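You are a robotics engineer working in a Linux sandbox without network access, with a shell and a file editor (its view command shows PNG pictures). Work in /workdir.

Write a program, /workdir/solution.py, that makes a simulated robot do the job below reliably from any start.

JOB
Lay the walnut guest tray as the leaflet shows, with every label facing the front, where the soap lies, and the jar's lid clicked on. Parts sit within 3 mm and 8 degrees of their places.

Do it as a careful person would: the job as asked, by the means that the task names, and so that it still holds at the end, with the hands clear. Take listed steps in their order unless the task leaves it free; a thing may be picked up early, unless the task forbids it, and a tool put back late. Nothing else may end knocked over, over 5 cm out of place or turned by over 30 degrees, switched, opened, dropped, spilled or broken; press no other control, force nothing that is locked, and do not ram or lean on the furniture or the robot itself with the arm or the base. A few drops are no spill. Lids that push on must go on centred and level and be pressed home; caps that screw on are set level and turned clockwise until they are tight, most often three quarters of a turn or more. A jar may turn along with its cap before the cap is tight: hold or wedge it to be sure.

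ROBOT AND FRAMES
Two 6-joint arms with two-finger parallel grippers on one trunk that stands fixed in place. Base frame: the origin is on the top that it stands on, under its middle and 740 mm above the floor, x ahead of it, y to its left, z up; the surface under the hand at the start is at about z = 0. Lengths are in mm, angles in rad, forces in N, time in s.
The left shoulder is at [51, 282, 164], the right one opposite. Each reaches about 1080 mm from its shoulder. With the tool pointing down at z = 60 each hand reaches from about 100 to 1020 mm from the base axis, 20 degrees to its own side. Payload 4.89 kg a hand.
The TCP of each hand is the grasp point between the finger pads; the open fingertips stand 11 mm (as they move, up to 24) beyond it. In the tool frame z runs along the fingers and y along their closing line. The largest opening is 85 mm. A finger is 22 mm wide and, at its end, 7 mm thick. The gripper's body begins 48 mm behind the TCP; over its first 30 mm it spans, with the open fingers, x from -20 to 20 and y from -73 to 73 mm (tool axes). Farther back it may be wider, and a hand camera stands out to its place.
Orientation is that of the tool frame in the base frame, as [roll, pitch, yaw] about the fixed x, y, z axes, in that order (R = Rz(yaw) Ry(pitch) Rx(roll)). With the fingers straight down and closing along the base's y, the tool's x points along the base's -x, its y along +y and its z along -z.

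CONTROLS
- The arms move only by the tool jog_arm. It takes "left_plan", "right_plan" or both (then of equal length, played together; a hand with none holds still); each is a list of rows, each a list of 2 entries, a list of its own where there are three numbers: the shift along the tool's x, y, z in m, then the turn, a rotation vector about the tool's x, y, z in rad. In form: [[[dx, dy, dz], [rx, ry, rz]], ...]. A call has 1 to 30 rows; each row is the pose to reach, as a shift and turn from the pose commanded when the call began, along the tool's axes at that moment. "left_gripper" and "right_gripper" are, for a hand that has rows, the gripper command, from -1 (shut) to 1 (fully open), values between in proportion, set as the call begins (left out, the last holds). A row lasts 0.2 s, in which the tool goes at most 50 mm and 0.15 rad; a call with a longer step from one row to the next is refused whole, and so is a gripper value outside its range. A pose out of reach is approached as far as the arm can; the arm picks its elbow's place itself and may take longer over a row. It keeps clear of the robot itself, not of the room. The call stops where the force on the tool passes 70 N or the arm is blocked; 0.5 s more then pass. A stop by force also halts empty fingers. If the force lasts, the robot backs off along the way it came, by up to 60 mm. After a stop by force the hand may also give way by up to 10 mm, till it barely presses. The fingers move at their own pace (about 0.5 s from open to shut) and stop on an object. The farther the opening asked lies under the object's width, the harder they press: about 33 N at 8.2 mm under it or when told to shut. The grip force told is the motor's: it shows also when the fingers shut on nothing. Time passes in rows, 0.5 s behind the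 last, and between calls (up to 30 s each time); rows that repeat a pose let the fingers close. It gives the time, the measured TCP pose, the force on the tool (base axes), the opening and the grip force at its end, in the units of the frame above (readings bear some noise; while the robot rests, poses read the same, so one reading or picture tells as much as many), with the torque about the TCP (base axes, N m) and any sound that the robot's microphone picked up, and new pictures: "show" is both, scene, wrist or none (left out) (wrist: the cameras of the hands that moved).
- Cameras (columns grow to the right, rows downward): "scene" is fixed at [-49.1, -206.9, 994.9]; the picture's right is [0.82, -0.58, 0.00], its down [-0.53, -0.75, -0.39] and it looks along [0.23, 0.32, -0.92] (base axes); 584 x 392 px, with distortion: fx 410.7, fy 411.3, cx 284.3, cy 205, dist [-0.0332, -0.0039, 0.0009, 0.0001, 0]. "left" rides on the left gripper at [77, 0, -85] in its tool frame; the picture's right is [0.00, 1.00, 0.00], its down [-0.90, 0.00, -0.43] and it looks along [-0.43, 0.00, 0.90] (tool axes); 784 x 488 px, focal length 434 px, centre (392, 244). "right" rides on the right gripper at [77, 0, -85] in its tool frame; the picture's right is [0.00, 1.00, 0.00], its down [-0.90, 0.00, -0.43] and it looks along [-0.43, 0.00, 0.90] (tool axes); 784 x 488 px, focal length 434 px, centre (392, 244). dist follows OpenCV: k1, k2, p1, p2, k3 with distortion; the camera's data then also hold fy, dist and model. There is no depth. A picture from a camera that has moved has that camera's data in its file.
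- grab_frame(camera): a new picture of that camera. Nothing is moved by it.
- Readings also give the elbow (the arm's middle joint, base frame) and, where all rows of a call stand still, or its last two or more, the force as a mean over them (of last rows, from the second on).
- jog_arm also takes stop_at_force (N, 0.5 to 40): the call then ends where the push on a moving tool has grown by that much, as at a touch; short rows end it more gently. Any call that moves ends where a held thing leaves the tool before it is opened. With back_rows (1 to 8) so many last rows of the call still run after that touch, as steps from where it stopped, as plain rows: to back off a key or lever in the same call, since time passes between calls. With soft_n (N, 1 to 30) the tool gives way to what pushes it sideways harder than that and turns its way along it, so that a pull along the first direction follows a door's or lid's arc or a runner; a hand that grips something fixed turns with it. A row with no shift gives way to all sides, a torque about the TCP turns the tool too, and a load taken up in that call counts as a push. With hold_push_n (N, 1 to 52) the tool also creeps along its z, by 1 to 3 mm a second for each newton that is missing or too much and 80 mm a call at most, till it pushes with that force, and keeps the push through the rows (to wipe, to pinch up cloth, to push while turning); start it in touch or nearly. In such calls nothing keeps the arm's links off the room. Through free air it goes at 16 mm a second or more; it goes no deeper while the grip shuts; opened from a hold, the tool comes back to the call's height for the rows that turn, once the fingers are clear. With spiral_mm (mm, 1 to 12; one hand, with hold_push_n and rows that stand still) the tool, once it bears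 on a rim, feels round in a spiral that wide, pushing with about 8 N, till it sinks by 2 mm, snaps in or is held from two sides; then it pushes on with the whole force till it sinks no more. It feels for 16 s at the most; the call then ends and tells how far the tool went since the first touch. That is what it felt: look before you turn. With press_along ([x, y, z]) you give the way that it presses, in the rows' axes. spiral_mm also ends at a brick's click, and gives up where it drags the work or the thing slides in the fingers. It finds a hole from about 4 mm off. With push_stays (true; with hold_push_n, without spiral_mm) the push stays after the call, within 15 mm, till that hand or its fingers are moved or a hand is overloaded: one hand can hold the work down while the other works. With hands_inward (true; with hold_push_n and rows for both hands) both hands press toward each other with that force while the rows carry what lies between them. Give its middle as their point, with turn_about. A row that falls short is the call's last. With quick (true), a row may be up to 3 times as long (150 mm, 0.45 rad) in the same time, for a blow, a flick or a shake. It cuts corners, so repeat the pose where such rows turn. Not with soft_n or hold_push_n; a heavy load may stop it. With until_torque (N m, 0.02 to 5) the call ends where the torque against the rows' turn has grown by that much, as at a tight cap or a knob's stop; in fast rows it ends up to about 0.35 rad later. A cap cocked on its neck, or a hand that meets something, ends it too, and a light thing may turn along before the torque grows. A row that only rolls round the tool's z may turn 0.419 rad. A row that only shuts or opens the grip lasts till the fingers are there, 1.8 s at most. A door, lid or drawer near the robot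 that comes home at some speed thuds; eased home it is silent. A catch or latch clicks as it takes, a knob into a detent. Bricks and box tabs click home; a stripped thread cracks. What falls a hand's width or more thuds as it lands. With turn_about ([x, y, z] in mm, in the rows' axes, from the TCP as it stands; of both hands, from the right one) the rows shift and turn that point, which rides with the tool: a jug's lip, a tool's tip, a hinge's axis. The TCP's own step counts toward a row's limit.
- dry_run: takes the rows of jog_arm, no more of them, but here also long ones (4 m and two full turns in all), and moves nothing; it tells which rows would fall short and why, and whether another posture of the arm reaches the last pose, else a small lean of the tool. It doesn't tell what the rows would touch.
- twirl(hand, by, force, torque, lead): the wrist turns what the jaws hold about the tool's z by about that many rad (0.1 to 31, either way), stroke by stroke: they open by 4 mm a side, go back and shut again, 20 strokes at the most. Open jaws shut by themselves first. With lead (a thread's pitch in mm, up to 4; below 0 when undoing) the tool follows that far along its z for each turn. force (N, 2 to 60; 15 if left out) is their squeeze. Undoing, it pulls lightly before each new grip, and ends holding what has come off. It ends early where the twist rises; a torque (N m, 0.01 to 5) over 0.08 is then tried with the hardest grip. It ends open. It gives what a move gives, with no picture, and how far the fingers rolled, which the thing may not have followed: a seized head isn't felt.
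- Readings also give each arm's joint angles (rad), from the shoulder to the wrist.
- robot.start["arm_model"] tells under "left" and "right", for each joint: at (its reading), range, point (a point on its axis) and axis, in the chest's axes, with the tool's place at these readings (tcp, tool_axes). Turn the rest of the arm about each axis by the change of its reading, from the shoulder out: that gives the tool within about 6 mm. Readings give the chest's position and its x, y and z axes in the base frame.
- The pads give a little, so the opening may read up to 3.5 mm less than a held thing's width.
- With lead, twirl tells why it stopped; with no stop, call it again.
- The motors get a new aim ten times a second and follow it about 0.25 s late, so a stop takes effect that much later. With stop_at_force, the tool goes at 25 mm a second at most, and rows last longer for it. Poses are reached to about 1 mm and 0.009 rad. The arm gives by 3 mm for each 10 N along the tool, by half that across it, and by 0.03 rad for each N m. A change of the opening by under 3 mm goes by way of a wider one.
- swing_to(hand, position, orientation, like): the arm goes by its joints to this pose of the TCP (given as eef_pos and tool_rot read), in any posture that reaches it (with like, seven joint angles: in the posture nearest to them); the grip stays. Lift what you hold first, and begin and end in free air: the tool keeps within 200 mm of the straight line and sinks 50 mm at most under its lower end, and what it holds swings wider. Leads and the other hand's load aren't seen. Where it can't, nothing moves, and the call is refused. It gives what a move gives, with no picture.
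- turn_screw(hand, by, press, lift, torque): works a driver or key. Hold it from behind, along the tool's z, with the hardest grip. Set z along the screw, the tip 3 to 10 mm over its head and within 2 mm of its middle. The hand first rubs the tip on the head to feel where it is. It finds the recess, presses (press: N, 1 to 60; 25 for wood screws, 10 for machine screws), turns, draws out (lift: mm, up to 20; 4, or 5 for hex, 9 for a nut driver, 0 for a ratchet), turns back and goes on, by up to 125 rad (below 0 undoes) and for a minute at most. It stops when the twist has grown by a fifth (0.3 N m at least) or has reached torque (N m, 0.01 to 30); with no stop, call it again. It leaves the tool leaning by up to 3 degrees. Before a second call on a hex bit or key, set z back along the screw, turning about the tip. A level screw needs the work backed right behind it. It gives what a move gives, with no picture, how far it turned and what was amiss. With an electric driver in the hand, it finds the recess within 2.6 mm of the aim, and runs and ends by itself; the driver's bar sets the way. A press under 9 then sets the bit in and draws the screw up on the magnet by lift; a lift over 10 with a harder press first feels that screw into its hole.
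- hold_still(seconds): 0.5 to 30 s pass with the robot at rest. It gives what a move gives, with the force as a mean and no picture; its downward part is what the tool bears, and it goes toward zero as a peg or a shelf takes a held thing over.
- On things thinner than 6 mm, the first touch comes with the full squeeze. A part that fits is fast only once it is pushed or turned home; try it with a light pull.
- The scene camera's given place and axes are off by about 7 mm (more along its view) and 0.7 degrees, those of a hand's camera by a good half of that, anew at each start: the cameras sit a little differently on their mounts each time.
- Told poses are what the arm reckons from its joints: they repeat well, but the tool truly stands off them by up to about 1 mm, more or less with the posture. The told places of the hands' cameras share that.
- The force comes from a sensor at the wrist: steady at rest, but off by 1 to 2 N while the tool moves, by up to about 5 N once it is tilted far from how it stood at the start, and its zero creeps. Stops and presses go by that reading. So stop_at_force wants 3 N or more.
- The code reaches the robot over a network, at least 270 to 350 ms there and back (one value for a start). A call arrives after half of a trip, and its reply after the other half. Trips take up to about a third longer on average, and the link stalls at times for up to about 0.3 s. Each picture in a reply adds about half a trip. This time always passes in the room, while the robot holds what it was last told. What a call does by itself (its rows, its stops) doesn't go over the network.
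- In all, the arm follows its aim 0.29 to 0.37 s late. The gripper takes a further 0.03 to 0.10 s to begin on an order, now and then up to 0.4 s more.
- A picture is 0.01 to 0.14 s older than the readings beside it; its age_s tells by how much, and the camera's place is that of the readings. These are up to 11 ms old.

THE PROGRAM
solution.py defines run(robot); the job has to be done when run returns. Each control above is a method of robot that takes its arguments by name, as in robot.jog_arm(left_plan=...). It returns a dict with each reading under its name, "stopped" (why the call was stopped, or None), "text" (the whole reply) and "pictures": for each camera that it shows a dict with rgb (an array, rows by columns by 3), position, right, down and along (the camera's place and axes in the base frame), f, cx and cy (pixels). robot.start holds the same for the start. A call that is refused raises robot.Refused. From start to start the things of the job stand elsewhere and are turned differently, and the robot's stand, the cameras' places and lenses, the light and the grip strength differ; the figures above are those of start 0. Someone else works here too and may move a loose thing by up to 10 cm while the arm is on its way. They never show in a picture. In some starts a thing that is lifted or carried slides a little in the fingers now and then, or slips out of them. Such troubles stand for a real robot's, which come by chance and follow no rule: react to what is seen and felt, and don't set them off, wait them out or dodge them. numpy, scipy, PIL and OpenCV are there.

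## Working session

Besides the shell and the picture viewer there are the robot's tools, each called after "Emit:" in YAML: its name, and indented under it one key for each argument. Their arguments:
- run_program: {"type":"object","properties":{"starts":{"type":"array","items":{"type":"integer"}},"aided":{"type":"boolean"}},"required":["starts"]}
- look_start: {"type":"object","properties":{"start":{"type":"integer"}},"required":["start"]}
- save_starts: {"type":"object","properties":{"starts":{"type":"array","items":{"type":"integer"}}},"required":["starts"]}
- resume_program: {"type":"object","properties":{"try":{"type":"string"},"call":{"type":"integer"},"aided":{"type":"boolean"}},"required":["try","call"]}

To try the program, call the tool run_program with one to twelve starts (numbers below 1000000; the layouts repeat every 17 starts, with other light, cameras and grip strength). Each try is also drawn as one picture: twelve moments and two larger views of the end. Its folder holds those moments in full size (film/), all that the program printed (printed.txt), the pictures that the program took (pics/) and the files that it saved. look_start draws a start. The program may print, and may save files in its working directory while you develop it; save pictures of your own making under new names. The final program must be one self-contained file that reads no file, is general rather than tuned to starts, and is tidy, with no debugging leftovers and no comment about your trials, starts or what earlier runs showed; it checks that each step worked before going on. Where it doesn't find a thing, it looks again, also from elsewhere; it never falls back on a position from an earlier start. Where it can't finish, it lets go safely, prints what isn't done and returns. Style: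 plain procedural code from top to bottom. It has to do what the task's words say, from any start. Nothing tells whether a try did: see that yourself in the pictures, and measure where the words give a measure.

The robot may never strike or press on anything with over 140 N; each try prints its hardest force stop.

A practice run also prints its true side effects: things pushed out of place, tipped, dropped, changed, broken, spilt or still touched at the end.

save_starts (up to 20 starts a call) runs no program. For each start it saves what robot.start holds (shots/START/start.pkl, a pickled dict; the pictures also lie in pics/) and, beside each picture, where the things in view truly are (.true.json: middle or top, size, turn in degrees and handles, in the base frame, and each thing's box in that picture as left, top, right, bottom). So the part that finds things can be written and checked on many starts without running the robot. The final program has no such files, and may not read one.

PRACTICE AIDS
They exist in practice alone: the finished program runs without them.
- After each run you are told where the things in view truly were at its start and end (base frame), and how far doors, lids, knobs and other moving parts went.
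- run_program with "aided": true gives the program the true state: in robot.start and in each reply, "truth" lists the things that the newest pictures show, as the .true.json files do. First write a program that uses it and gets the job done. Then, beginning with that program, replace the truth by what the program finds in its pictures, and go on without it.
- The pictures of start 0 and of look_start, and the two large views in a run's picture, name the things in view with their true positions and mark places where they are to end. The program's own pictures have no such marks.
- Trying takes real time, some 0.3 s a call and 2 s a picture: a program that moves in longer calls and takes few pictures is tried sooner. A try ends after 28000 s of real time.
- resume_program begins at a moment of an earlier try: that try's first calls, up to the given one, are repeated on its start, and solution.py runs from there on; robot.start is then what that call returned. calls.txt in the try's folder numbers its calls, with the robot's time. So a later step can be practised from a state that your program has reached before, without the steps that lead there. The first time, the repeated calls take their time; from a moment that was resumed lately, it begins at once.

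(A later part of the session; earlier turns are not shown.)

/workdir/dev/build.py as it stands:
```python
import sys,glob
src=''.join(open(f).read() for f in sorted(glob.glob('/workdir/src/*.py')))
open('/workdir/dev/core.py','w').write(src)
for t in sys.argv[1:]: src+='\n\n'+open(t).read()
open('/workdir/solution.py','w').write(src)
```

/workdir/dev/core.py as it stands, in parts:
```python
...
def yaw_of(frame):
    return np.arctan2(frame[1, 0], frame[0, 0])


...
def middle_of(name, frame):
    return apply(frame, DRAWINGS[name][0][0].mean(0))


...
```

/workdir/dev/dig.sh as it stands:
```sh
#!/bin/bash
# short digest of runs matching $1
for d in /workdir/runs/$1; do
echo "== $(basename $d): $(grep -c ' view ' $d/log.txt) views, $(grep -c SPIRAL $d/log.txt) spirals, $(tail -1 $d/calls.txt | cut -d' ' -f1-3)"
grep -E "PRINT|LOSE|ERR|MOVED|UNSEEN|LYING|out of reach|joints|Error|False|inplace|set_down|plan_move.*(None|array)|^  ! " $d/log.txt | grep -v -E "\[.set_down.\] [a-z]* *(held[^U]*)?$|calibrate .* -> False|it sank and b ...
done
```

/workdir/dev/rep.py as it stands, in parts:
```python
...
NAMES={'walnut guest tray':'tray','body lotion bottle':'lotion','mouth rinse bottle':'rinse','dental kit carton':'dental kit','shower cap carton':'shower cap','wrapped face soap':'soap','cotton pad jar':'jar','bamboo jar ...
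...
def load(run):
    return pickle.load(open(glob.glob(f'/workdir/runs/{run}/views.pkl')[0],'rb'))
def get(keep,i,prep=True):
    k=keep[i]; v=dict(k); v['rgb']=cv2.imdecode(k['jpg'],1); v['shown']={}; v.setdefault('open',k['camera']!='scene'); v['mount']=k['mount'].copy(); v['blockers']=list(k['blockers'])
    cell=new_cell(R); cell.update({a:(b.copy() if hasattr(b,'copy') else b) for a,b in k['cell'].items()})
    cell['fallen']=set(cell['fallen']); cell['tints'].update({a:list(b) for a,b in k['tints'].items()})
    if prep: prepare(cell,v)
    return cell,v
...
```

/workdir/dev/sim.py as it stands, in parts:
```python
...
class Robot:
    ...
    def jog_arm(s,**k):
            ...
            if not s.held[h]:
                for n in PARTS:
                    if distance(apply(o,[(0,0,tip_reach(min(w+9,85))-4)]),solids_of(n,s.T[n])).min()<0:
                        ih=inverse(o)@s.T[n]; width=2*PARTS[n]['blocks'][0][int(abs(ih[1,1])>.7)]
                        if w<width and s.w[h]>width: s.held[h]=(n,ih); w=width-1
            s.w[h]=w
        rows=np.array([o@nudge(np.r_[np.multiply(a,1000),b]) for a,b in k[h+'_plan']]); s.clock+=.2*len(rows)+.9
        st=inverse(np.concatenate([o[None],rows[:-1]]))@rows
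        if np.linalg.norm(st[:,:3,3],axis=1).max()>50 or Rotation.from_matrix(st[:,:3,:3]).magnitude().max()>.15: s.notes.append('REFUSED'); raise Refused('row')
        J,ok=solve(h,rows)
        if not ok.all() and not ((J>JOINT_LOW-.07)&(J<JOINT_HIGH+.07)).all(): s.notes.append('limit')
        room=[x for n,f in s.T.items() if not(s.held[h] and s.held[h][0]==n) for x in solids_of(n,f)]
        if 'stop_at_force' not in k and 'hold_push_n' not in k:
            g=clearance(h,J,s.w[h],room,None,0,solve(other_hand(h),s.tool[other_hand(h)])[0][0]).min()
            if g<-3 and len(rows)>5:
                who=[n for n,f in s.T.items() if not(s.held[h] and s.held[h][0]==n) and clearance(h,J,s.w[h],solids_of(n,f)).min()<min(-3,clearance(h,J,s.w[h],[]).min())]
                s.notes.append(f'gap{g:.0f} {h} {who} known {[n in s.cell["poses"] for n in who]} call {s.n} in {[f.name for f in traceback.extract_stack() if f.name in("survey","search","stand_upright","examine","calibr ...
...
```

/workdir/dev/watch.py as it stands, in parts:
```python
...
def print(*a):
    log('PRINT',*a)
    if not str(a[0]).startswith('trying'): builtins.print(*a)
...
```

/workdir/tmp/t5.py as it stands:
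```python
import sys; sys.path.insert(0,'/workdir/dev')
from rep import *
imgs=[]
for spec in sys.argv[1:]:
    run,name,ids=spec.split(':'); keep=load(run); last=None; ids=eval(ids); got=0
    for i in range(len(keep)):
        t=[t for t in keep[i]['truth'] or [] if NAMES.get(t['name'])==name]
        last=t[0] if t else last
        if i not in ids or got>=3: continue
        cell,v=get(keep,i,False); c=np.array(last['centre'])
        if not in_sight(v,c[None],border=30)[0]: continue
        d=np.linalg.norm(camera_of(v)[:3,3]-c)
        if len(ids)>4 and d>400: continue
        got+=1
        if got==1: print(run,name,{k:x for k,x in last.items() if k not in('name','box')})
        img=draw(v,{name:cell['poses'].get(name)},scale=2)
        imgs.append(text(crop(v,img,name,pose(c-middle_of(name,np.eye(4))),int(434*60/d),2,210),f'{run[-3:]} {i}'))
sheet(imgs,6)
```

```bash
cd /workdir && python - <<'EOF'
import sys; sys.path.insert(0,'/workdir/dev')
from rep import *
for run,ids in (('037_start310',(39,40,41,42,47,48,49)),):
    keep=load(run)
    for i in ids:
        k=keep[i]; j=keep[i+1]; T={NAMES.get(t['name']):(t['centre'],t['yaw']) for t in k['truth']}
        h=k['camera']; x=j['cell']['held'][h] or k['cell']['held'][h]
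        print(i,h,'tray after',j['cell']['poses']['tray'][:2,3],round(np.degrees(yaw_of(j['cell']['poses']['tray'])),1),T.get('tray'),x and (x[0],middle_of(x[0],k['tool']@x[1]),T.get(x[0])))
keep=load('037_start300')
for i in (5,6,7,8): print([ (t['centre'],t['yaw']) for t in keep[i]['truth'] if 'walnut' in t['name']],keep[i+1]['cell']['poses']['tray'][:2,3])
EOF
grep mount runs/037_start300/log.txt; python tmp/t31.py 037_start300 037_start304 037_start309; python tmp/t5.py "037_start310:shower cap:[40,41]" "037_start310:soap:[47,48]" >/dev/null; cut -c1-150 runs/037_start309/log.txt | sed -n '/survey ->/,/set_down right/p' | grep -v "calibrate left"
```

```text
39 left tray after [ 134.54 -174.51] -78.6 ([135.0, -175.0, 11.0], -79.0) ('shower cap', array([280.75,  22.28,  76.6 ]), ([282.0, 22.0, 31.0], 6.0))
40 left tray after [ 134.24 -174.13] -78.6 ([135.0, -175.0, 11.0], -79.0) ('shower cap', array([ 181.3 , -257.01,  147.59]), ([182.0, -256.0, 147.0], -79.0))
41 left tray after [ 134.54 -174.16] -78.6 ([135.0, -175.0, 11.0], -79.0) ('shower cap', array([ 182.08, -256.24,   57.88]), ([182.0, -256.0, 58.0], -79.0))
42 left tray after [ 133.61 -170.04] -79.1 ([134.0, -170.0, 11.0], -79.0) None
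47 left tray after [ 133.79 -170.08] -79.2 ([134.0, -170.0, 11.0], -79.0) ('soap', array([ 113.21, -231.32,  130.63]), ([113.0, -231.0, 130.0], -79.0))
48 left tray after [ 134.08 -169.88] -79.2 ([134.0, -170.0, 11.0], -79.0) ('soap', array([ 113.65, -230.24,   42.23]), ([113.0, -230.0, 42.0], -79.0))
49 left tray after [ 135.07 -167.17] -79.2 ([135.0, -167.0, 11.0], -79.0) None
[([150.0, -143.0, 11.0], -85.0)] [ 149.41 -152.23]
[([150.0, -143.0, 11.0], -85.0)] [ 147.86 -134.59]
[([150.0, -143.0, 11.0], -85.0)] [ 142.6  -149.64]
[([150.0, -143.0, 11.0], -85.0)] [ 149.77 -143.27]
      mount [-6.47  1.96 -2.17 -0.24 -0.38 -0.47] miss [0.39 0.29 0.37 0.33]
      mount [ 0.82 -3.73 -0.12  0.18 -0.16 -0.31] miss [0.42 0.56 0.24 0.43]
      mount [ 0.72  3.55 -3.9  -1.04  0.53  0.08] miss [0.34]
037_start300 0s8 1s8 2l9F 3l2 4l3 !lo17/8 5r2 !lo17/8 6r1F 7r1 8r2 
   right fing [-7.   2.8 -2.1] new [-8.5  3.  -1.2] old [-6.5  2.  -2.2] miss 4.06
   9l8 10l7 11l8 12l8 
   left fing [-4.2 -1.5  6.7] new [-4.6 -2.   6.2] old [ 0.8 -3.7 -0.1] miss 0.15
   missing []
037_start304 0s7 1s7 2r9 3r3F 4l8F 5l8 6r1 7r1 8r1 9r1 
   right fing [-2.3  2.3 13.8] new [-2.3  1.9 14.1] old [-2.2  1.8 14.1] miss 0.33
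   10l1 11l1 12l1 13l2 
   left fing [ 1.9  6.4 -0.9] new [ 1.9  6.8 -0.9] old [ 1.5  6.7 -0.9] miss 0.28
   missing []
037_start309 0s7 1s7 2r9 3r6F 4r3 5l7F 6l6 7r1 8r2 9r1 10r1 
   right fing [-1.9 -1.   6.7] new [-2.4 -1.6  6.6] old [-2.5 -1.7  6.6] miss 0.36
   11l4 12l5 13l5 14l6 15l5 missing []
 survey ->  | call 68 clock 176.9 cpu 32
 plan_move lotion -> ('lotion', 'right', 3.07, 'tilt', 0.55, '') | call 68 clock 176.9 cpu 3
PRINT trying again: the lotion does not show clearly
 recover ->  | call 70 clock 191.7 cpu 0
 plan_move lotion -> ('lotion', 'right', 3.11, 'tilt', 0.55, '') | call 70 clock 191.7 cpu 3
      view 19  r ['examine'] sudesoja
      view 20  r ['examine'] suridesoliloja
PRINT trying again: the lotion does not show clearly
 recover ->  | call 81 clock 261.9 cpu 0
 plan_move lotion -> ('lotion', 'right', 2.46, 'tilt', 0.3, '') | call 81 clock 261.9 cpu 2
      view 21  r ['examine'] soloja
      view 22  r ['examine'] 
      view 23  r ['examine'] suridesoliloja
 examine lotion right ->  | call 97 clock 355.2 cpu 31
 plan_move lotion -> ('lotion', 'right', 2.89, 'tilt', 0.3, '') | call 97 clock 355.2 cpu 3
PRINT trying again: there is no clear way to the lotion
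 recover ->  | call 97 clock 355.2 cpu 0
 plan_move lotion -> None | call 97 clock 355.2 cpu 0
 plan_clearing lotion -> ('dental kit', 'right', 2.89, 'tilt', 0.55, array([300., 140.,   0.])) | call 97 clock 355.2 cpu 1
      view 24  r ['examine'] desolo YAWERR lotion -92 -84.0
      view 25  r ['examine'] sudesh
 examine dental kit right ->  | call 108 clock 392.2 cpu 3
 plan_move lotion -> None | call 108 clock 392.2 cpu 0
 plan_clearing lotion -> ('dental kit', 'right', 2.65, 'tilt', 0.55, array([300., 140.,   0.])) | call 108 clock 392.2 cpu 1
      view 26  r ['take'] de
      view 27  r ['take'] de
 take ->  | call 121 clock 416.4 cpu 0
      view 28  r ['set_down'] desulija held[ 1.3  0.  -0.1]
      view 29  r ['set_down'] deli
 set_down right -> True | call 131 clock 438.8 cpu 1
```

```bash
cd /workdir && python dev/build.py dev/watch.py && timeout 200 python dev/sim.py "[12,1]"
```

```text
12 ok calls 268 views 64 cpu 45 lo:l0.8*2 ri:r0.9*2 de:r0.8*2 sh:l1.0*2 so:l1.3*2 ja:l0.8*2 li:l1.6*2 | 
1 ok calls 303 views 71 cpu 55 lo:r0.9*2 ri:r0.8*2 de:l0.8*3 sh:l0.8*2 so:r2.4s*2 so:l1.2 ja:r0.8*2 li:r1.6*2 | REFUSED; row
```

Emit:
run_program:
  starts: [301,307,312,313,314,315,316,317,318,323]
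  aided: true

```text
start 301: the program ran to its end; ended at 834 s after 355 calls; force stops 0; side effects: none; picture: runs/038_start301/film.png
truly, at the start (base frame, mm): walnut guest tray middle [168.0, 119.0, 11.0], turned 84.0 degrees; body lotion bottle middle [90.0, -117.0, 45.0], turned 2.0 degrees; mouth rinse bottle middle [43.0, 164.0, 41.0], turned -16.0 degrees; dental kit carton middle [334.0, -273.0, 45.0], turned -83.0 degrees; shower cap carton middle [-3.0, -211.0, 31.0], turned 0.0 degrees; wrapped face soap middle [176.0, -285.0, 19.0], turned 90.0 degrees; cotton pad jar middle [155.0, -177.0, 27.0], turned 87.0 degrees; bamboo jar lid middle [174.0, -90.0, 13.0], turned 90.0 degrees
truly, at the end (base frame, mm): walnut guest tray middle [168.0, 119.0, 11.0], turned 84.0 degrees; body lotion bottle middle [127.0, 25.0, 47.0], turned 84.0 degrees; mouth rinse bottle middle [132.0, 77.0, 47.0], turned 85.0 degrees; dental kit carton middle [139.0, 141.0, 51.0], turned 84.0 degrees; shower cap carton middle [146.0, 211.0, 37.0], turned 84.0 degrees; wrapped face soap middle [203.0, 171.0, 21.0], turned 84.0 degrees; cotton pad jar middle [189.0, 46.0, 29.0], turned -3.0 degrees; bamboo jar lid middle [189.0, 47.0, 55.0], turned -101.0 degrees
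The guest tray is laid.

start 307: the program ran to its end; ended at 860 s after 357 calls; force stops 0; side effects: none; picture: runs/038_start307/film.png
truly, at the start (base frame, mm): walnut guest tray middle [132.0, -162.0, 11.0], turned -82.0 degrees; body lotion bottle middle [33.0, 263.0, 41.0], turned 6.0 degrees; mouth rinse bottle middle [293.0, -40.0, 41.0], turned -67.0 degrees; dental kit carton middle [317.0, 41.0, 45.0], turned 129.0 degrees; shower cap carton middle [288.0, 116.0, 31.0], turned 26.0 degrees; wrapped face soap middle [124.0, 285.0, 19.0], turned -90.0 degrees; cotton pad jar middle [126.0, 180.0, 27.0], turned -90.0 degrees; bamboo jar lid middle [126.0, 90.0, 13.0], turned -90.0 degrees; guest tray leaflet middle [486.0, 30.0, 133.0], turned -92.0 degrees
truly, at the end (base frame, mm): walnut guest tray middle [132.0, -163.0, 11.0], turned -82.0 degrees; body lotion bottle middle [149.0, -61.0, 47.0], turned -82.0 degrees; mouth rinse bottle middle [156.0, -114.0, 47.0], turned -82.0 degrees; dental kit carton middle [165.0, -178.0, 51.0], turned -82.0 degrees; shower cap carton middle [175.0, -247.0, 37.0], turned -82.0 degrees; wrapped face soap middle [109.0, -222.0, 21.0], turned -82.0 degrees; cotton pad jar middle [94.0, -97.0, 29.0], turned 79.0 degrees; bamboo jar lid middle [94.0, -98.0, 55.0], turned 173.0 degrees
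The guest tray is laid.

start 312: the program ran to its end; ended at 820 s after 350 calls; force stops 0; side effects: none; picture: runs/038_start312/film.png
truly, at the start (base frame, mm): walnut guest tray middle [175.0, -166.0, 11.0], turned -32.0 degrees; body lotion bottle middle [-54.0, 203.0, 41.0], turned -66.0 degrees; mouth rinse bottle middle [371.0, 243.0, 41.0], turned -155.0 degrees; dental kit carton middle [312.0, 159.0, 45.0], turned 19.0 degrees; shower cap carton middle [214.0, 198.0, 35.0], turned 171.0 degrees; cotton pad jar middle [124.0, 167.0, 27.0], turned -94.0 degrees; bamboo jar lid middle [118.0, 77.0, 13.0], turned -94.0 degrees; guest tray leaflet middle [478.0, -81.0, 133.0], turned -98.0 degrees
truly, at the end (base frame, mm): walnut guest tray middle [174.0, -166.0, 11.0], turned -32.0 degrees; body lotion bottle middle [107.0, -88.0, 47.0], turned -32.0 degrees; mouth rinse bottle middle [152.0, -116.0, 47.0], turned -31.0 degrees; dental kit carton middle [208.0, -150.0, 51.0], turned -31.0 degrees; shower cap carton middle [266.0, -187.0, 37.0], turned -31.0 degrees; wrapped face soap middle [205.0, -220.0, 21.0], turned -32.0 degrees; cotton pad jar middle [99.0, -153.0, 29.0], turned -25.0 degrees; bamboo jar lid middle [99.0, -153.0, 54.0], turned 117.0 degrees
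The guest tray is laid.

start 313: the program ran to its end; ended at 823 s after 357 calls; force stops 0; side effects: none; picture: runs/038_start313/film.png
truly, at the start (base frame, mm): walnut guest tray middle [178.0, -223.0, 11.0], turned 141.0 degrees; body lotion bottle middle [59.0, 194.0, 41.0], turned 143.0 degrees; mouth rinse bottle middle [281.0, 51.0, 41.0], turned -62.0 degrees; dental kit carton middle [-26.0, 259.0, 45.0], turned 113.0 degrees; shower cap carton middle [323.0, 225.0, 31.0], turned -5.0 degrees; cotton pad jar middle [126.0, 180.0, 27.0], turned -90.0 degrees; bamboo jar lid middle [133.0, 108.0, 13.0], turned -131.0 degrees; guest tray leaflet middle [472.0, -100.0, 133.0], turned -97.0 degrees
truly, at the end (base frame, mm): walnut guest tray middle [179.0, -225.0, 11.0], turned 141.0 degrees; body lotion bottle middle [235.0, -311.0, 47.0], turned 141.0 degrees; mouth rinse bottle middle [193.0, -277.0, 47.0], turned 140.0 degrees; dental kit carton middle [144.0, -235.0, 51.0], turned 141.0 degrees; shower cap carton middle [90.0, -192.0, 37.0], turned 141.0 degrees; wrapped face soap middle [156.0, -166.0, 21.0], turned 141.0 degrees; cotton pad jar middle [251.0, -249.0, 29.0], turned -175.0 degrees; bamboo jar lid middle [252.0, -249.0, 55.0], turned -8.0 degrees
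The guest tray is laid.

start 314: the program ran to its end; ended at 949 s after 383 calls; force stops 0; side effects: none; picture: runs/038_start314/film.png
truly, at the start (base frame, mm): walnut guest tray middle [143.0, -151.0, 11.0], turned -96.0 degrees; body lotion bottle middle [-35.0, 142.0, 41.0], turned -158.0 degrees; mouth rinse bottle middle [270.0, -51.0, 41.0], turned -22.0 degrees; dental kit carton middle [249.0, 136.0, 45.0], turned 10.0 degrees; shower cap carton middle [360.0, 211.0, 31.0], turned 105.0 degrees; wrapped face soap middle [105.0, 262.0, 19.0], turned -89.0 degrees; cotton pad jar middle [109.0, 157.0, 27.0], turned -89.0 degrees; bamboo jar lid middle [111.0, 67.0, 13.0], turned -89.0 degrees; guest tray leaflet middle [461.0, -105.0, 133.0], turned -82.0 degrees
truly, at the end (base frame, mm): walnut guest tray middle [144.0, -151.0, 11.0], turned -96.0 degrees; body lotion bottle middle [186.0, -57.0, 47.0], turned -96.0 degrees; mouth rinse bottle middle [179.0, -110.0, 47.0], turned -96.0 degrees; dental kit carton middle [172.0, -174.0, 51.0], turned -96.0 degrees; shower cap carton middle [165.0, -243.0, 37.0], turned -96.0 degrees; wrapped face soap middle [107.0, -201.0, 21.0], turned -96.0 degrees; cotton pad jar middle [125.0, -77.0, 29.0], turned -126.0 degrees; bamboo jar lid middle [125.0, -77.0, 54.0], turned -170.0 degrees
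The guest tray is laid.

start 315: the program ran to its end; ended at 815 s after 350 calls; force stops 0; side effects: none; picture: runs/038_start315/film.png
truly, at the start (base frame, mm): walnut guest tray middle [205.0, -193.0, 11.0], turned -10.0 degrees; body lotion bottle middle [380.0, 258.0, 41.0], turned 142.0 degrees; mouth rinse bottle middle [209.0, 215.0, 45.0], turned 166.0 degrees; dental kit carton middle [50.0, 173.0, 45.0], turned 112.0 degrees; shower cap carton middle [181.0, -38.0, 31.0], turned -117.0 degrees; wrapped face soap middle [136.0, 282.0, 19.0], turned -92.0 degrees; cotton pad jar middle [134.0, 177.0, 27.0], turned -92.0 degrees; bamboo jar lid middle [140.0, 103.0, 13.0], turned 94.0 degrees; guest tray leaflet middle [509.0, -53.0, 133.0], turned -89.0 degrees
truly, at the end (base frame, mm): walnut guest tray middle [203.0, -193.0, 11.0], turned -10.0 degrees; body lotion bottle middle [113.0, -145.0, 47.0], turned -10.0 degrees; mouth rinse bottle middle [165.0, -154.0, 47.0], turned -10.0 degrees; dental kit carton middle [229.0, -165.0, 51.0], turned -10.0 degrees; shower cap carton middle [298.0, -178.0, 37.0], turned -10.0 degrees; wrapped face soap middle [251.0, -233.0, 21.0], turned -10.0 degrees; cotton pad jar middle [128.0, -208.0, 29.0], turned -145.0 degrees; bamboo jar lid middle [128.0, -208.0, 54.0], turned 139.0 degrees
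The guest tray is laid.

start 316: the program ran to its end; ended at 765 s after 327 calls; force stops 0; side effects: none; picture: runs/038_start316/film.png
truly, at the start (base frame, mm): walnut guest tray middle [128.0, -107.0, 11.0], turned -89.0 degrees; body lotion bottle middle [28.0, 127.0, 41.0], turned -35.0 degrees; mouth rinse bottle middle [356.0, 88.0, 41.0], turned 143.0 degrees; dental kit carton middle [-37.0, 108.0, 45.0], turned 49.0 degrees; shower cap carton middle [283.0, -123.0, 31.0], turned 89.0 degrees; wrapped face soap middle [124.0, 285.0, 19.0], turned -90.0 degrees; cotton pad jar middle [109.0, 198.0, 27.0], turned 153.0 degrees; bamboo jar lid middle [126.0, 90.0, 13.0], turned -90.0 degrees; guest tray leaflet middle [497.0, -126.0, 133.0], turned -91.0 degrees; white supply tray middle [160.0, 190.0, 7.0], turned -90.0 degrees
truly, at the end (base frame, mm): walnut guest tray middle [128.0, -107.0, 11.0], turned -89.0 degrees; body lotion bottle middle [158.0, -8.0, 47.0], turned -89.0 degrees; mouth rinse bottle middle [158.0, -61.0, 47.0], turned -89.0 degrees; dental kit carton middle [159.0, -127.0, 51.0], turned -89.0 degrees; shower cap carton middle [161.0, -196.0, 37.0], turned -89.0 degrees; wrapped face soap middle [98.0, -163.0, 21.0], turned -89.0 degrees; cotton pad jar middle [99.0, -37.0, 29.0], turned -41.0 degrees; bamboo jar lid middle [99.0, -37.0, 54.0], turned 109.0 degrees
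The guest tray is laid.

start 317: the program ran to its end; ended at 726 s after 323 calls; force stops 0; side effects: none; picture: runs/038_start317/film.png
truly, at the start (base frame, mm): walnut guest tray middle [150.0, -143.0, 11.0], turned -85.0 degrees; body lotion bottle middle [87.0, 98.0, 41.0], turned -6.0 degrees; mouth rinse bottle middle [258.0, -30.0, 41.0], turned 164.0 degrees; dental kit carton middle [-7.0, 298.0, 45.0], turned 38.0 degrees; shower cap carton middle [272.0, 370.0, 31.0], turned 31.0 degrees; wrapped face soap middle [212.0, 243.0, 19.0], turned -88.0 degrees; cotton pad jar middle [217.0, 145.0, 27.0], turned -173.0 degrees; bamboo jar lid middle [212.0, 71.0, 13.0], turned 37.0 degrees; guest tray leaflet middle [478.0, -62.0, 133.0], turned -81.0 degrees; white supply tray middle [248.0, 186.0, 7.0], turned -87.0 degrees
truly, at the end (base frame, mm): walnut guest tray middle [151.0, -143.0, 11.0], turned -85.0 degrees; body lotion bottle middle [173.0, -42.0, 47.0], turned -85.0 degrees; mouth rinse bottle middle [178.0, -94.0, 47.0], turned -85.0 degrees; dental kit carton middle [184.0, -159.0, 51.0], turned -85.0 degrees; shower cap carton middle [191.0, -229.0, 37.0], turned -84.0 degrees; wrapped face soap middle [126.0, -200.0, 21.0], turned -84.0 degrees; cotton pad jar middle [116.0, -74.0, 29.0], turned 139.0 degrees; bamboo jar lid middle [116.0, -74.0, 55.0], turned 114.0 degrees
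The guest tray is laid.

start 318: the program ran to its end; ended at 776 s after 338 calls; force stops 0; side effects: none; picture: runs/038_start318/film.png
truly, at the start (base frame, mm): walnut guest tray middle [168.0, 119.0, 11.0], turned 84.0 degrees; body lotion bottle middle [90.0, -117.0, 45.0], turned 2.0 degrees; mouth rinse bottle middle [43.0, 164.0, 41.0], turned -16.0 degrees; dental kit carton middle [334.0, -273.0, 45.0], turned -83.0 degrees; shower cap carton middle [-3.0, -211.0, 31.0], turned 0.0 degrees; wrapped face soap middle [176.0, -285.0, 19.0], turned 90.0 degrees; cotton pad jar middle [155.0, -177.0, 27.0], turned 87.0 degrees; bamboo jar lid middle [174.0, -90.0, 13.0], turned 90.0 degrees
truly, at the end (base frame, mm): walnut guest tray middle [168.0, 119.0, 11.0], turned 84.0 degrees; body lotion bottle middle [127.0, 24.0, 47.0], turned 84.0 degrees; mouth rinse bottle middle [133.0, 77.0, 47.0], turned 84.0 degrees; dental kit carton middle [139.0, 142.0, 51.0], turned 83.0 degrees; shower cap carton middle [146.0, 211.0, 37.0], turned 84.0 degrees; wrapped face soap middle [204.0, 171.0, 21.0], turned 84.0 degrees; cotton pad jar middle [188.0, 46.0, 29.0], turned 17.0 degrees; bamboo jar lid middle [188.0, 46.0, 54.0], turned 40.0 degrees
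The guest tray is laid.

start 323: the program ran to its end; ended at 990 s after 404 calls; force stops 0; side effects: none; picture: runs/038_start323/film.png
truly, at the start (base frame, mm): walnut guest tray middle [152.0, -144.0, 11.0], turned -83.0 degrees; body lotion bottle middle [300.0, 330.0, 41.0], turned 166.0 degrees; mouth rinse bottle middle [315.0, -14.0, 41.0], turned -77.0 degrees; dental kit carton middle [-41.0, 235.0, 45.0], turned -16.0 degrees; shower cap carton middle [285.0, 152.0, 31.0], turned -109.0 degrees; cotton pad jar middle [126.0, 180.0, 27.0], turned -90.0 degrees; bamboo jar lid middle [127.0, 74.0, 13.0], turned 79.0 degrees; guest tray leaflet middle [481.0, 20.0, 133.0], turned -92.0 degrees; white supply tray middle [160.0, 190.0, 7.0], turned -90.0 degrees
truly, at the end (base frame, mm): walnut guest tray middle [152.0, -144.0, 11.0], turned -83.0 degrees; body lotion bottle middle [170.0, -42.0, 47.0], turned -84.0 degrees; mouth rinse bottle middle [177.0, -95.0, 47.0], turned -83.0 degrees; dental kit carton middle [185.0, -159.0, 51.0], turned -83.0 degrees; shower cap carton middle [194.0, -228.0, 37.0], turned -83.0 degrees; wrapped face soap middle [128.0, -202.0, 21.0], turned -83.0 degrees; cotton pad jar middle [116.0, -77.0, 29.0], turned -90.0 degrees; bamboo jar lid middle [116.0, -77.0, 55.0], turned -8.0 degrees
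The guest tray is laid.
```

```bash
cd /workdir && cp -r src tmp/src_038; dev/dig.sh "038_start*" 130 14 | grep -v "plan_move soap\|set_down right -> True"; grep -l -i "refus" runs/0{2[6-9],3[0-9]}*/log.txt; sed -i "s/s.notes.append('REFUSED')/s.notes.append('REFUSED %s %s %s'%(np.linalg.norm(st[:,:3,3],axis=1).round(),Rotation.from_matrix(st[:,:3,:3]).magnitude().round(2),[f.name for f in traceback.extract_stack()][-6:]))/" dev/sim.py; timeout 200 python dev/sim.py "[1]"
```

```text
== 038_start301: 80 views, 0 spirals, 355 834.0 s
PRINT trying again: the shower cap has slid too far in the fingers
set_down left -> True | call 206 clock 506.8 cpu 0
== 038_start307: 78 views, 0 spirals, 357 860.3 s
== 038_start312: 79 views, 0 spirals, 350 819.9 s
== 038_start313: 80 views, 1 spirals, 357 822.7 s
plan_move dental kit -> ('dental kit', 'right', 2.43, 'tilt', 0.0, array([270., -70.,   0.])) | call 123 clock 298.1 cpu 1
== 038_start314: 87 views, 1 spirals, 383 948.9 s
view 17  l ['examine'] susoliloja ERR supply 7/3
LOSE jar [109.76 157.8    4.  ]
PRINT trying again: the jar has been moved
== 038_start315: 78 views, 1 spirals, 350 815.1 s
view 13  r ['sharpen'] letrsurideshlilo MOVED rinse[-5.  8.  0.] ERR rinse 10/5
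== 038_start316: 79 views, 0 spirals, 327 765.3 s
view 47  r ['take'] so MOVED soap[ 79. -34.  -0.]
PRINT trying again: the soap has been moved
== 038_start317: 75 views, 1 spirals, 323 725.6 s
view 13  r ['examine'] trsurisoliloja MOVED supply[-9.  3.  0.] ERR supply 8/3
plan_move dental kit -> ('dental kit', 'right', 2.68, 'tilt', 0.3, array([ 60., 185.,   0.])) | call 113 clock 267.3 cpu 1
view 39  l ['examine'] sushso MOVED supply[ 9. -0.  0.]
== 038_start318: 78 views, 0 spirals, 338 776.0 s
LOSE jar [ 145.18 -189.99    4.  ]
== 038_start323: 89 views, 0 spirals, 403 990.1 s
PRINT trying again: row 1 steps farther than a row can; nothing moved
view 51  r ['set_down'] susoja MOVED supply[-8. -1.  0.] ERR supply 8/3
! 304 740.3 ['stopped in row 5 (right hand): the held thing left the tool; the commanded pose is now the measured one']
LOSE jar [125.48 178.76 116.3 ]
PRINT trying again: the jar slipped out of the fingers
1 ok calls 303 views 71 cpu 59 lo:r0.9*2 ri:r0.8*2 de:l0.8*3 sh:l0.8*2 so:r2.4s*2 so:l1.2 ja:r0.8*2 li:r1.6*2 | REFUSED [1. 1. 1. 1. 1. 1. 1. 1. 1. 1. 1. 1. 1. 1. 1. 1. 1.] [0.06 0.12 0.12 0.12 0.12 0.12 0.12 0.15 0.12 0.12 0.12 0.12 0.12 0.12 0.12 0.12 0.12] ['move', 'take', 'travel', 'go', 'jog', 'jog_arm']; row
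```

```bash
cd /workdir; ls; wc -l src/*.py; cat src/b_motion.py
```

```text
dev
log.txt
pics
runs
shots
solution.py
src
start0
tmp
   308 src/a_model.py
   253 src/b_motion.py
   141 src/c_camera.py
   191 src/d_see.py
   412 src/e_find.py
   230 src/f_search.py
   169 src/g_plan.py
   312 src/h_handle.py
  2016 total


# ---------------------------------------------------------------------------------- moving

ROW_SHIFT, ROW_TURN, CALL_ROWS = 42.0, 0.135, 22
TRAVEL_GAP = 10.0
OVER_THINGS = 100.0
HOVER = OVER_THINGS + 16


def tool_now(cell, hand):
    roll, pitch, yaw = cell["reading"][hand + "_tool_rot"]
    return pose(cell["reading"][hand + "_eef_pos"], yaw, pitch, roll)


def is_flipped(cell, hand):
    """Whether an arm holds its wrist the other way round than `solve` has it."""
    return cell["reading"][hand + "_joint angles"][5] < 0.1


def joints_now(cell, hand):
    if is_flipped(cell, hand):
        return np.delete(cell["reading"][hand + "_joint angles"], 2)
    return solve(hand, tool_now(cell, hand))[0][0]


def opening_now(cell, hand):
    return float(np.clip(cell["reading"][hand + "_gripper_width"], 0, FULL_OPENING))


def load_now(cell, hand):
    """Points of what the hand holds, in the tool frame."""
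    if cell["held"][hand] is None:
        return None
    name, in_hand = cell["held"][hand]
    return apply(in_hand, hull_points(name))


def held_width(cell, hand):
    name, in_hand = cell["held"][hand]
    return 2 * PARTS[name]["blocks"][0][int(abs(in_hand[1, 1]) > 0.7)]


def jog(cell, hand, tools, opening=None, **options):
    """One call that takes the tool through these poses and checks that its load stayed; gives the reply."""
    origin = inverse(tool_now(cell, hand))
    changes = [change_of(origin @ tool) for tool in tools]
    options[hand + "_plan"] = [[(change[:3] / 1000).tolist(), change[3:].tolist()] for change in changes]
    if opening is not None:
        options[hand + "_gripper"] = float(np.clip(2 * opening / FULL_OPENING - 1, -1, 1))
    reply = cell["reading"] = cell["robot"].jog_arm(**options)
    cell["heard"] += re.findall(r"heard: (.*)", reply["text"])
    if cell["held"][hand] and (opening_now(cell, hand) < held_width(cell, hand) - 5 or "left the tool" in (reply["stopped"] or "")):
        name, in_hand = cell["held"][hand]
        cell["held"][hand] = None
        lose(cell, name, tool_now(cell, hand) @ in_hand)
        raise Trouble("the %s slipped out of the fingers" % name)
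    return reply


def line(start, goal, step=ROW_SHIFT):
    """Poses along a straight line, without the first."""
    change = change_of(inverse(start) @ goal)
    rows = int(max(np.linalg.norm(change[:3]) / step, np.linalg.norm(change[3:]) / ROW_TURN)) + 1
    return [start @ nudge(change * k / rows) for k in range(1, rows + 1)]


def slide(cell, hand, goal, step=25.0, **options):
    """Go straight to a pose; gives the reason for a stop, if there was one."""
    for _ in range(10):
        tools = line(tool_now(cell, hand), goal, step)
        stopped = jog(cell, hand, tools[:CALL_ROWS], **options)["stopped"]
        if stopped or len(tools) <= CALL_ROWS:
            break
    return stopped


def settle(cell, hand, goal, within=0.3):
    """Correct the small errors that are left after a move."""
    for _ in range(4):
        error = change_of(inverse(tool_now(cell, hand)) @ goal)
        if np.linalg.norm(error[:3]) < within and np.linalg.norm(error[3:]) < within / 80:
            return
        jog(cell, hand, line(tool_now(cell, hand), goal, 10.0) + [goal])


def set_opening(cell, hand, opening, rows=4):
    jog(cell, hand, [tool_now(cell, hand)] * rows, opening)


def between(start, goal, step=12.0):
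    """Joint angles from one posture to another, close enough together for a collision check."""
    return np.linspace(start, goal, 2 + int(np.linalg.norm((goal - start) * JOINT_SWEEP) / step))


def length_of(path):
    return np.linalg.norm(np.diff(path, axis=0) * JOINT_SWEEP, axis=1).sum()


def route(hand, start, goal, swing, gaps, trail):
    """Postures that lead from start to goal, or None; `gaps` gives the clearance of postures, `trail` earlier ones."""
    end_gaps = gaps(np.array([start, goal]))

    def free(a, b):
        joints = between(a, b)
        need = np.full(len(joints), TRAVEL_GAP)
        for end, gap in zip((start, goal), end_gaps):
            need = np.minimum(need, gap - 0.5 + 0.015 * np.linalg.norm((joints - end) * JOINT_SWEEP, axis=1))
        return (gaps(joints[::5]) > need[::5]).all() and (gaps(joints) > need).all()

    if end_gaps[1] < 0:
        return None
    if free(start, goal):
        return [start, goal]
    random = np.random.default_rng(0)
    ends = links(hand, [start, goal])[0]
    exits = [(0, 0, height) for height in (30, 70, 140, 220)] + list(random.uniform((-150, -150, 0), (150, 150, 200), (20, 3)))
    lifted, reachable = solve(hand, pose(exits)[:, None] @ ends)
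    count = 900
    mix = random.uniform(0, 1, (count, 1))
    spread = random.uniform(0.05, 1, (count, 1)) * random.normal(size=(count, 6)) * (0.6, 0.35, 0.35, 0, 0, 1.3)
    drawn = start + mix * (goal - start) + spread
    drawn[:, 3] += spread[:, 1] + spread[:, 2]
    drawn = np.vstack([lifted[reachable], drawn[((drawn > JOINT_LOW) & (drawn < JOINT_HIGH)).all(1)]])
    drawn[:, 0] = np.clip(drawn[:, 0], *swing)
    drawn = sorted(drawn[gaps(drawn) > TRAVEL_GAP], key=lambda via: length_of([start, via, goal]))
    turned_out = [np.r_[end[0] - turn, rest[1:]] for end in (start, goal) for rest in (end, UPRIGHT) for turn in (0.2, 0.45, 0.8)]
    usual = [via for via in trail[:-9:-1] + turned_out if swing[0] < via[0] < swing[1] and gaps(via)[0] > TRAVEL_GAP]
    trees = ([[start]], [[goal]])
    for via in drawn[:15] + usual + drawn[15:40] + drawn[40::4]:
        joined = []
        for tree in trees:
            nearest = sorted(tree, key=lambda branch: length_of([branch[-1], via]))[:2]
            branch = next((branch for branch in nearest if free(branch[-1], via)), None)
            if branch is not None:
                tree.append(branch + [via])
                joined.append(branch)
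        if len(joined) == 2:
            path = joined[0] + [via] + joined[1][::-1]
            short = [0]
            while short[-1] < len(path) - 1:
                short.append(next(k for k in range(len(path) - 1, short[-1], -1)
                                  if k == short[-1] + 1 or free(path[short[-1]], path[k])))
            return [path[k] for k in short]
    return None


def rows_along(hand, path, pace):
    """Tool poses for the rows of a path, with a gentle start and end."""
    tools = links(hand, np.vstack([between(a, b, 3.0) for a, b in zip(path, path[1:])]))[0]
    steps = inverse(tools[:-1]) @ tools[1:]
    effort = np.maximum(np.linalg.norm(steps[:, :3, 3], axis=1) / (ROW_SHIFT * pace),
                        Rotation.from_matrix(steps[:, :3, :3]).magnitude() / ROW_TURN)
    spent = np.r_[0, np.cumsum(effort)]
    shares = np.r_[0.4, np.ones(int(spent[-1] / 0.93) + 1), 0.4]
    marks = np.cumsum(shares) / shares.sum() * spent[-1]
    return tools[np.minimum(np.searchsorted(spent, marks), len(tools) - 1)]


def swing_range(cell, hand):
    """The turret angles within which the low shoulder housing sweeps over nothing tall or unseen."""
    turns = joints_now(cell, hand)[0] + np.arange(-300, 301) * 0.02
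    housing = apply(pose(SHOULDER, yaw=turns), [(0, 110, 0), (0, 145, 0)]) * MIRROR[hand][:3]
    near = np.linalg.norm(housing[:, 1, None, :2] - cell["unseen"][:, :2], axis=-1) < 55
    barred = (near & ~near[300]).any(1)
    for name, frame in cell["poses"].items():
        apart = np.linalg.norm(housing[:, 1, :2] - frame[:2, 3], axis=1)
        barred |= (distance(housing, widened(cell, name), 2 * HOUSING).min(1) < HOUSING + 5) & (apart < apart[300])
    for way in (-1, 1):
        barred |= way * turns > max(way * cell["stops"].get((hand, way), way * np.inf), way * turns[300])
    barred[[0, -1]] = True
    bars = np.flatnonzero(barred)
    low, high = turns[bars[bars < 300].max() + 1] - 1e-3, turns[bars[bars > 300].min() - 1] + 1e-3
    return max(low, JOINT_LOW[0]), min(high, JOINT_HIGH[0])


def postures(hand, tools, swing):
    """Joint angles for tool poses, and which of these the arm can swing to."""
    joints, reachable = solve(hand, tools)
    return joints, reachable & (joints[:, 0] > swing[0]) & (joints[:, 0] < swing[1])


def back_off(cell, hand, tools):
    """After a move through these poses has met something: go back along them, and swing no farther that way."""
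    joints = solve(hand, tools)[0]
    reached = np.linalg.norm((joints - joints_now(cell, hand)) * JOINT_SWEEP, axis=1).argmin()
    way = 1 if joints[:reached + 2, 0].mean() > joints[0, 0] else -1
    cell["stops"][hand, way] = joints[0, 0]
    jog(cell, hand, tools[reached::-1])


def go(cell, hand, goal, opening=None):
    """Take an arm to a posture above the things, if there is a way that keeps clear of all that is known."""
    other = other_hand(hand)
    room, other_joints = room_of(cell), joints_now(cell, other)
    if cell["held"][other]:
        room += [(*shape[:3], 20) for shape in solids_of(cell["held"][other][0], tool_now(cell, other) @ cell["held"][other][1])]
    width, load = max(opening or 0, opening_now(cell, hand)), load_now(cell, hand)
    path = route(hand, joints_now(cell, hand), goal, swing_range(cell, hand),
                 lambda joints: clearance(hand, joints, width, room, load, cell["floor"], other_joints), cell["trails"][hand])
    if path is None:
        return False
    cell["trails"][hand] += path[:-1]
    tools = rows_along(hand, path, 0.7 if cell["held"][hand] else 1.0)
    for part in np.array_split(tools, -(-len(tools) // CALL_ROWS)):
        origin, reply = tool_now(cell, hand), jog(cell, hand, part, opening)
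        if reply["stopped"] or re.search(hand + "[a-z ]* leant on", reply["text"]):
            back_off(cell, hand, np.array([origin, *part]))
            return False
        if np.linalg.norm(tool_now(cell, hand)[:3, 3] - part[-1][:3, 3]) > 12:
            return False
    return True


def stand_upright(cell, hand):
    return go(cell, hand, np.r_[joints_now(cell, hand)[0], UPRIGHT[1:]])


def stand_by(cell, hand, goals, opening):
    """The postures in which the other arm leaves room for these postures, with that room, the best first."""
    other = other_hand(hand)
    now = joints_now(cell, other)
    turns = np.unique(np.clip(np.r_[now[0], np.arange(-2.4, 2.0, 0.4)], *swing_range(cell, other)))
    options = np.array([(turn, *posture[1:]) for turn in turns for posture in (UPRIGHT, LEANING_BACK)])
    options = options[clearance(other, options, FULL_OPENING, ENVELOPE) > 3]
    balls, rated = arm_balls(hand, goals, opening), []
    for option in sorted(options, key=lambda option: length_of([now, option])):
        rated.append((min(gap_between_arms(hand, balls, option).min(), 30), option))
        if rated[-1][0] == 30:
            break
    return sorted((entry for entry in rated if entry[0] > 4), key=lambda entry: -entry[0])


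def travel(cell, hand, tools, opening=None):
    """Take the tool to the first of these poses, with the other arm out of the way of them all, if that can be done."""
    goals, reachable = postures(hand, tools, swing_range(cell, hand))
    if not reachable.all():
        return False
    other = other_hand(hand)
    for _, aside in stand_by(cell, hand, goals, opening or opening_now(cell, hand))[:2]:
        made_room = np.abs(aside - joints_now(cell, other)).max() < 0.05 or go(cell, other, aside)
        if (made_room or (stand_upright(cell, hand) and go(cell, other, aside))) and go(cell, hand, goals[0], opening):
            return True
    return False


def rise(cell, hand):
    """Lift a hand straight up until it and its load are above the things."""
    tool = tool_now(cell, hand)
    centres, radii, link = arm_balls(hand, joints_now(cell, hand), opening_now(cell, hand), load_now(cell, hand))
    height = HOVER - (centres[0, :, 2] - radii)[link > 6].min()
    if height > 4 and slide(cell, hand, raised(tool, height)):
        raise Trouble("the %s hand was stopped as it rose" % hand)
```

```bash
cd /workdir; grep -n -i "steps farther\|refus" runs/038_start323/log.txt | head; ls runs/038_start323 | head -20
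```

```text
92:PRINT trying again: row 1 steps farther than a row can; nothing moved
calls.txt
film
film.png
log.txt
pics
printed.txt
solution.py
views.pkl
```

```bash
cd /workdir; sed -n 75,105p runs/038_start323/log.txt | cut -c1-260; cat dev/watch.py
```

```text
      view 34  r [] tr
 confirm ->  | call 170 clock 418.9 cpu 0
      view 35  l ['calibrate'] tr
      view 36  l ['calibrate'] tr
      view 37  l ['calibrate'] tr
      view 38  l ['calibrate'] tr
      mount [-0.72 -6.18  4.36 -0.15 -0.   -0.07] miss [0.21 0.28 0.27 0.14]
      view 38 again l ['calibrate'] tr
      view 38 again l ['calibrate'] tr
      view 38 again l ['calibrate'] tr
      view 38 again l ['calibrate'] tr
 calibrate left -> None | call 186 clock 465.1 cpu 6
 plan_move shower cap -> ('shower cap', 'left', 0.76, 'tilt', 0.0, '') | call 186 clock 465.1 cpu 0
      view 39  l ['examine'] shli
      view 40  l ['examine'] sushsolija
 examine shower cap left ->  | call 193 clock 482.6 cpu 3
 plan_move shower cap -> ('shower cap', 'left', 0.76, 'tilt', 0.0, '') | call 193 clock 482.6 cpu 0
PRINT trying again: row 1 steps farther than a row can; nothing moved
 recover ->  | call 194 clock 488.4 cpu 0
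 plan_move shower cap -> ('shower cap', 'left', 0.76, 'tilt', 0.0, '') | call 194 clock 488.4 cpu 0
      view 41  l ['take'] sushsoja
      view 42  l ['take'] shso
 take ->  | call 207 clock 513.4 cpu 1
      view 43  l ['put_in_place'] sh held[ 0.1 -0.2 -0.3]
      view 44  l ['put_in_place'] sh held[ 0.  -0.2 -0.1]
 put_in_place left ->  | call 220 clock 539.6 cpu 1
      view 45  l [] 
 confirm ->  | call 222 clock 541.0 cpu 0
 plan_move soap -> ('soap', 'right', 2.47, 'tilt', 0.3, array([-30., 215.,   0.])) | call 222 clock 541.0 cpu 2
      view 46  r ['examine'] susoja
      view 47  r ['examine'] susoja
import pickle,time,traceback,builtins,functools
NAMES={'walnut guest tray':'tray','body lotion bottle':'lotion','mouth rinse bottle':'rinse','dental kit carton':'dental kit','shower cap carton':'shower cap','wrapped face soap':'soap','cotton pad jar':'jar','bamboo jar lid':'lid','guest tray leaflet':'leaflet','white supply tray':'supply'}
CAP=900; LOG=open('log.txt','w'); KEEP=[]; CUR={}
np.set_printoptions(suppress=True,precision=2,linewidth=170)
def log(*a): builtins.print(*a,file=LOG,flush=True)
def print(*a):
    log('PRINT',*a)
    if not str(a[0]).startswith('trying'): builtins.print(*a)
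class Spy:
    def __init__(s,robot): s.r=robot; s.start=robot.start; s.Refused=robot.Refused; s.n=0; s.odd=0; s.last=robot.start.get('truth')
    def __getattr__(s,n):
        def f(**k):
            if s.n>CAP or s.odd>25: raise RuntimeError('call cap')
            o=getattr(s.r,n)(**k); s.n+=1
            if n not in ('grab_frame','dry_run'):
                odd=[l for l in o['text'].split('\n') if not re.match(r'(clock|left_|right_|chest|left joints|right joints|head pan|stops so|truth|hardest press)',l) and 'by as much as was asked' not in l]
                if odd: log('  !',s.n,o['clock'],odd)
                if 'out of reach' in o['text']: s.odd+=1; log('     joints',*[(np.delete(o[h+'_joint angles'],2),solve(h,pose(o[h+'_eef_pos'],*o[h+'_tool_rot'][::-1]))[0][0]) for h in HANDS if h+'_plan' in k])
            if o.get('pictures'): s.last=o.get('truth')
            if 'spiral_mm' in k: log('  SPIRAL',k['spiral_mm'])
            return o
        return f
STACK=[]
def traced(name,show=lambda r:''):
    g=globals(); inner=g[name]
    def f(cell,*a,**k):
        STACK.append(name); t=time.process_time()
        try:
            r=inner(cell,*a,**k)
            log(' '*len(STACK)+name,*[x for x in a if isinstance(x,str)],'->',show(r),'| call',cell['robot'].n,'clock',cell['reading']['clock'],'cpu',round(time.process_time()-t))
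            return r
        finally: STACK.pop()
    g[name]=f
for n_ in('examine','take','put_in_place','confirm','press_lid','recover','survey','sharpen','overview'): traced(n_)
for n_ in('calibrate','set_down'): traced(n_,str)
for n_ in('plan_move','plan_clearing'): traced(n_,lambda p:p and (p['name'],p['hand'],round(float(p['cost']),2),'tilt',round(float(np.arccos(min(1,abs(p['grip'][2,2])))),2),p['spot'][:3,3] if 'spot' in p else ''))
_study,_lose,_place,_mount,_run,_new=study,lose,is_in_place,solve_mount,run,new_cell
def study(cell,view):
    before=dict(cell['poses']); held=dict(cell['held']); again='truth' in view
    if not again:
        view['truth']=cell['robot'].last
        KEEP.append({k:v for k,v in view.items() if k not in('rgb','shown')}|dict(jpg=cv2.imencode('.png',view['rgb'])[1],mount=view['mount'].copy(),blockers=list(view['blockers']),stack=list(STACK),call=cell['robot'].n,tints={k:v[:1500] for k,v in cell['tints'].items() if k==view['camera']},cell={k:(v.copy() if hasattr(v,'copy') else v) for k,v in cell.items() if k in('poses','doubts','fallen','placed','held','errors','examined','last seen')}))
    _study(cell,view); notes=[]
    for n,f in cell['poses'].items():
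        if n not in before: notes.append(f'+{n}{f[:3,3].round()}'+('' if f[2,2]>.9 else 'LYING'))
        elif np.linalg.norm(f[:3,3]-before[n][:3,3])>max(8,2*KEEP[-1]['cell']['doubts'].get(n,0)): notes.append(f'MOVED {n}{(f-before[n])[:3,3].round()}')
    for h,x in held.items():
        if x and cell['held'][h] and h==view['camera']: notes.append(f"held{change_of(cell['held'][h][1]@inverse(x[1]))[:3].round(1)}"+('' if x[0] in view['shown'] else 'UNSEEN'))
    for t in view['truth'] or []:
        n=NAMES.get(t['name'])
        if n in view['shown'] and n in cell['poses']:
            e=np.linalg.norm(cell['poses'][n][:2,3]-t['centre'][:2])
            if t['tilt']<5 and e>2.5+1.5*cell['doubts'][n]: notes.append(f"ERR {n} {e:.0f}/{cell['doubts'][n]:.0f}")
            if n in cell['examined'] and 'label' in PARTS[n] and t['tilt']<5 and abs((np.degrees(yaw_of(cell['poses'][n]))-t['yaw']+180)%360-180)>6: notes.append(f"YAWERR {n} {np.degrees(yaw_of(cell['poses'][n])):.0f} {t['yaw']}")
    log('      view',len(KEEP)-1,'again' if again else '',view['camera'][0],STACK[-1:],''.join(n[:2] for n in view['shown']),*notes)
    return view
def lose(cell,name,frame): log('  LOSE',name,frame[:3,3]); _lose(cell,name,frame)
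def is_in_place(cell,view,name):
    r=_place(cell,view,name)
    if not r: log('      inplace',name,r)
    return r
_fing=calibrate_on_fingers
def calibrate_on_fingers(cell,view):
    _fing(cell,view); log('      fingers',view['camera'],change_of(view['mount'])*(1,1,1,57,57,57))
def solve_mount(cell,views):
    r=_mount(cell,views); log('      mount',change_of(r[0])*(1,1,1,57,57,57),'miss',r[2]); return r
def run(robot):
    try: _run(Spy(robot))
    except Exception as e: log(traceback.format_exc()); builtins.print('EXC',repr(e)[:150])
    pickle.dump(KEEP,open('views.pkl','wb'))
```

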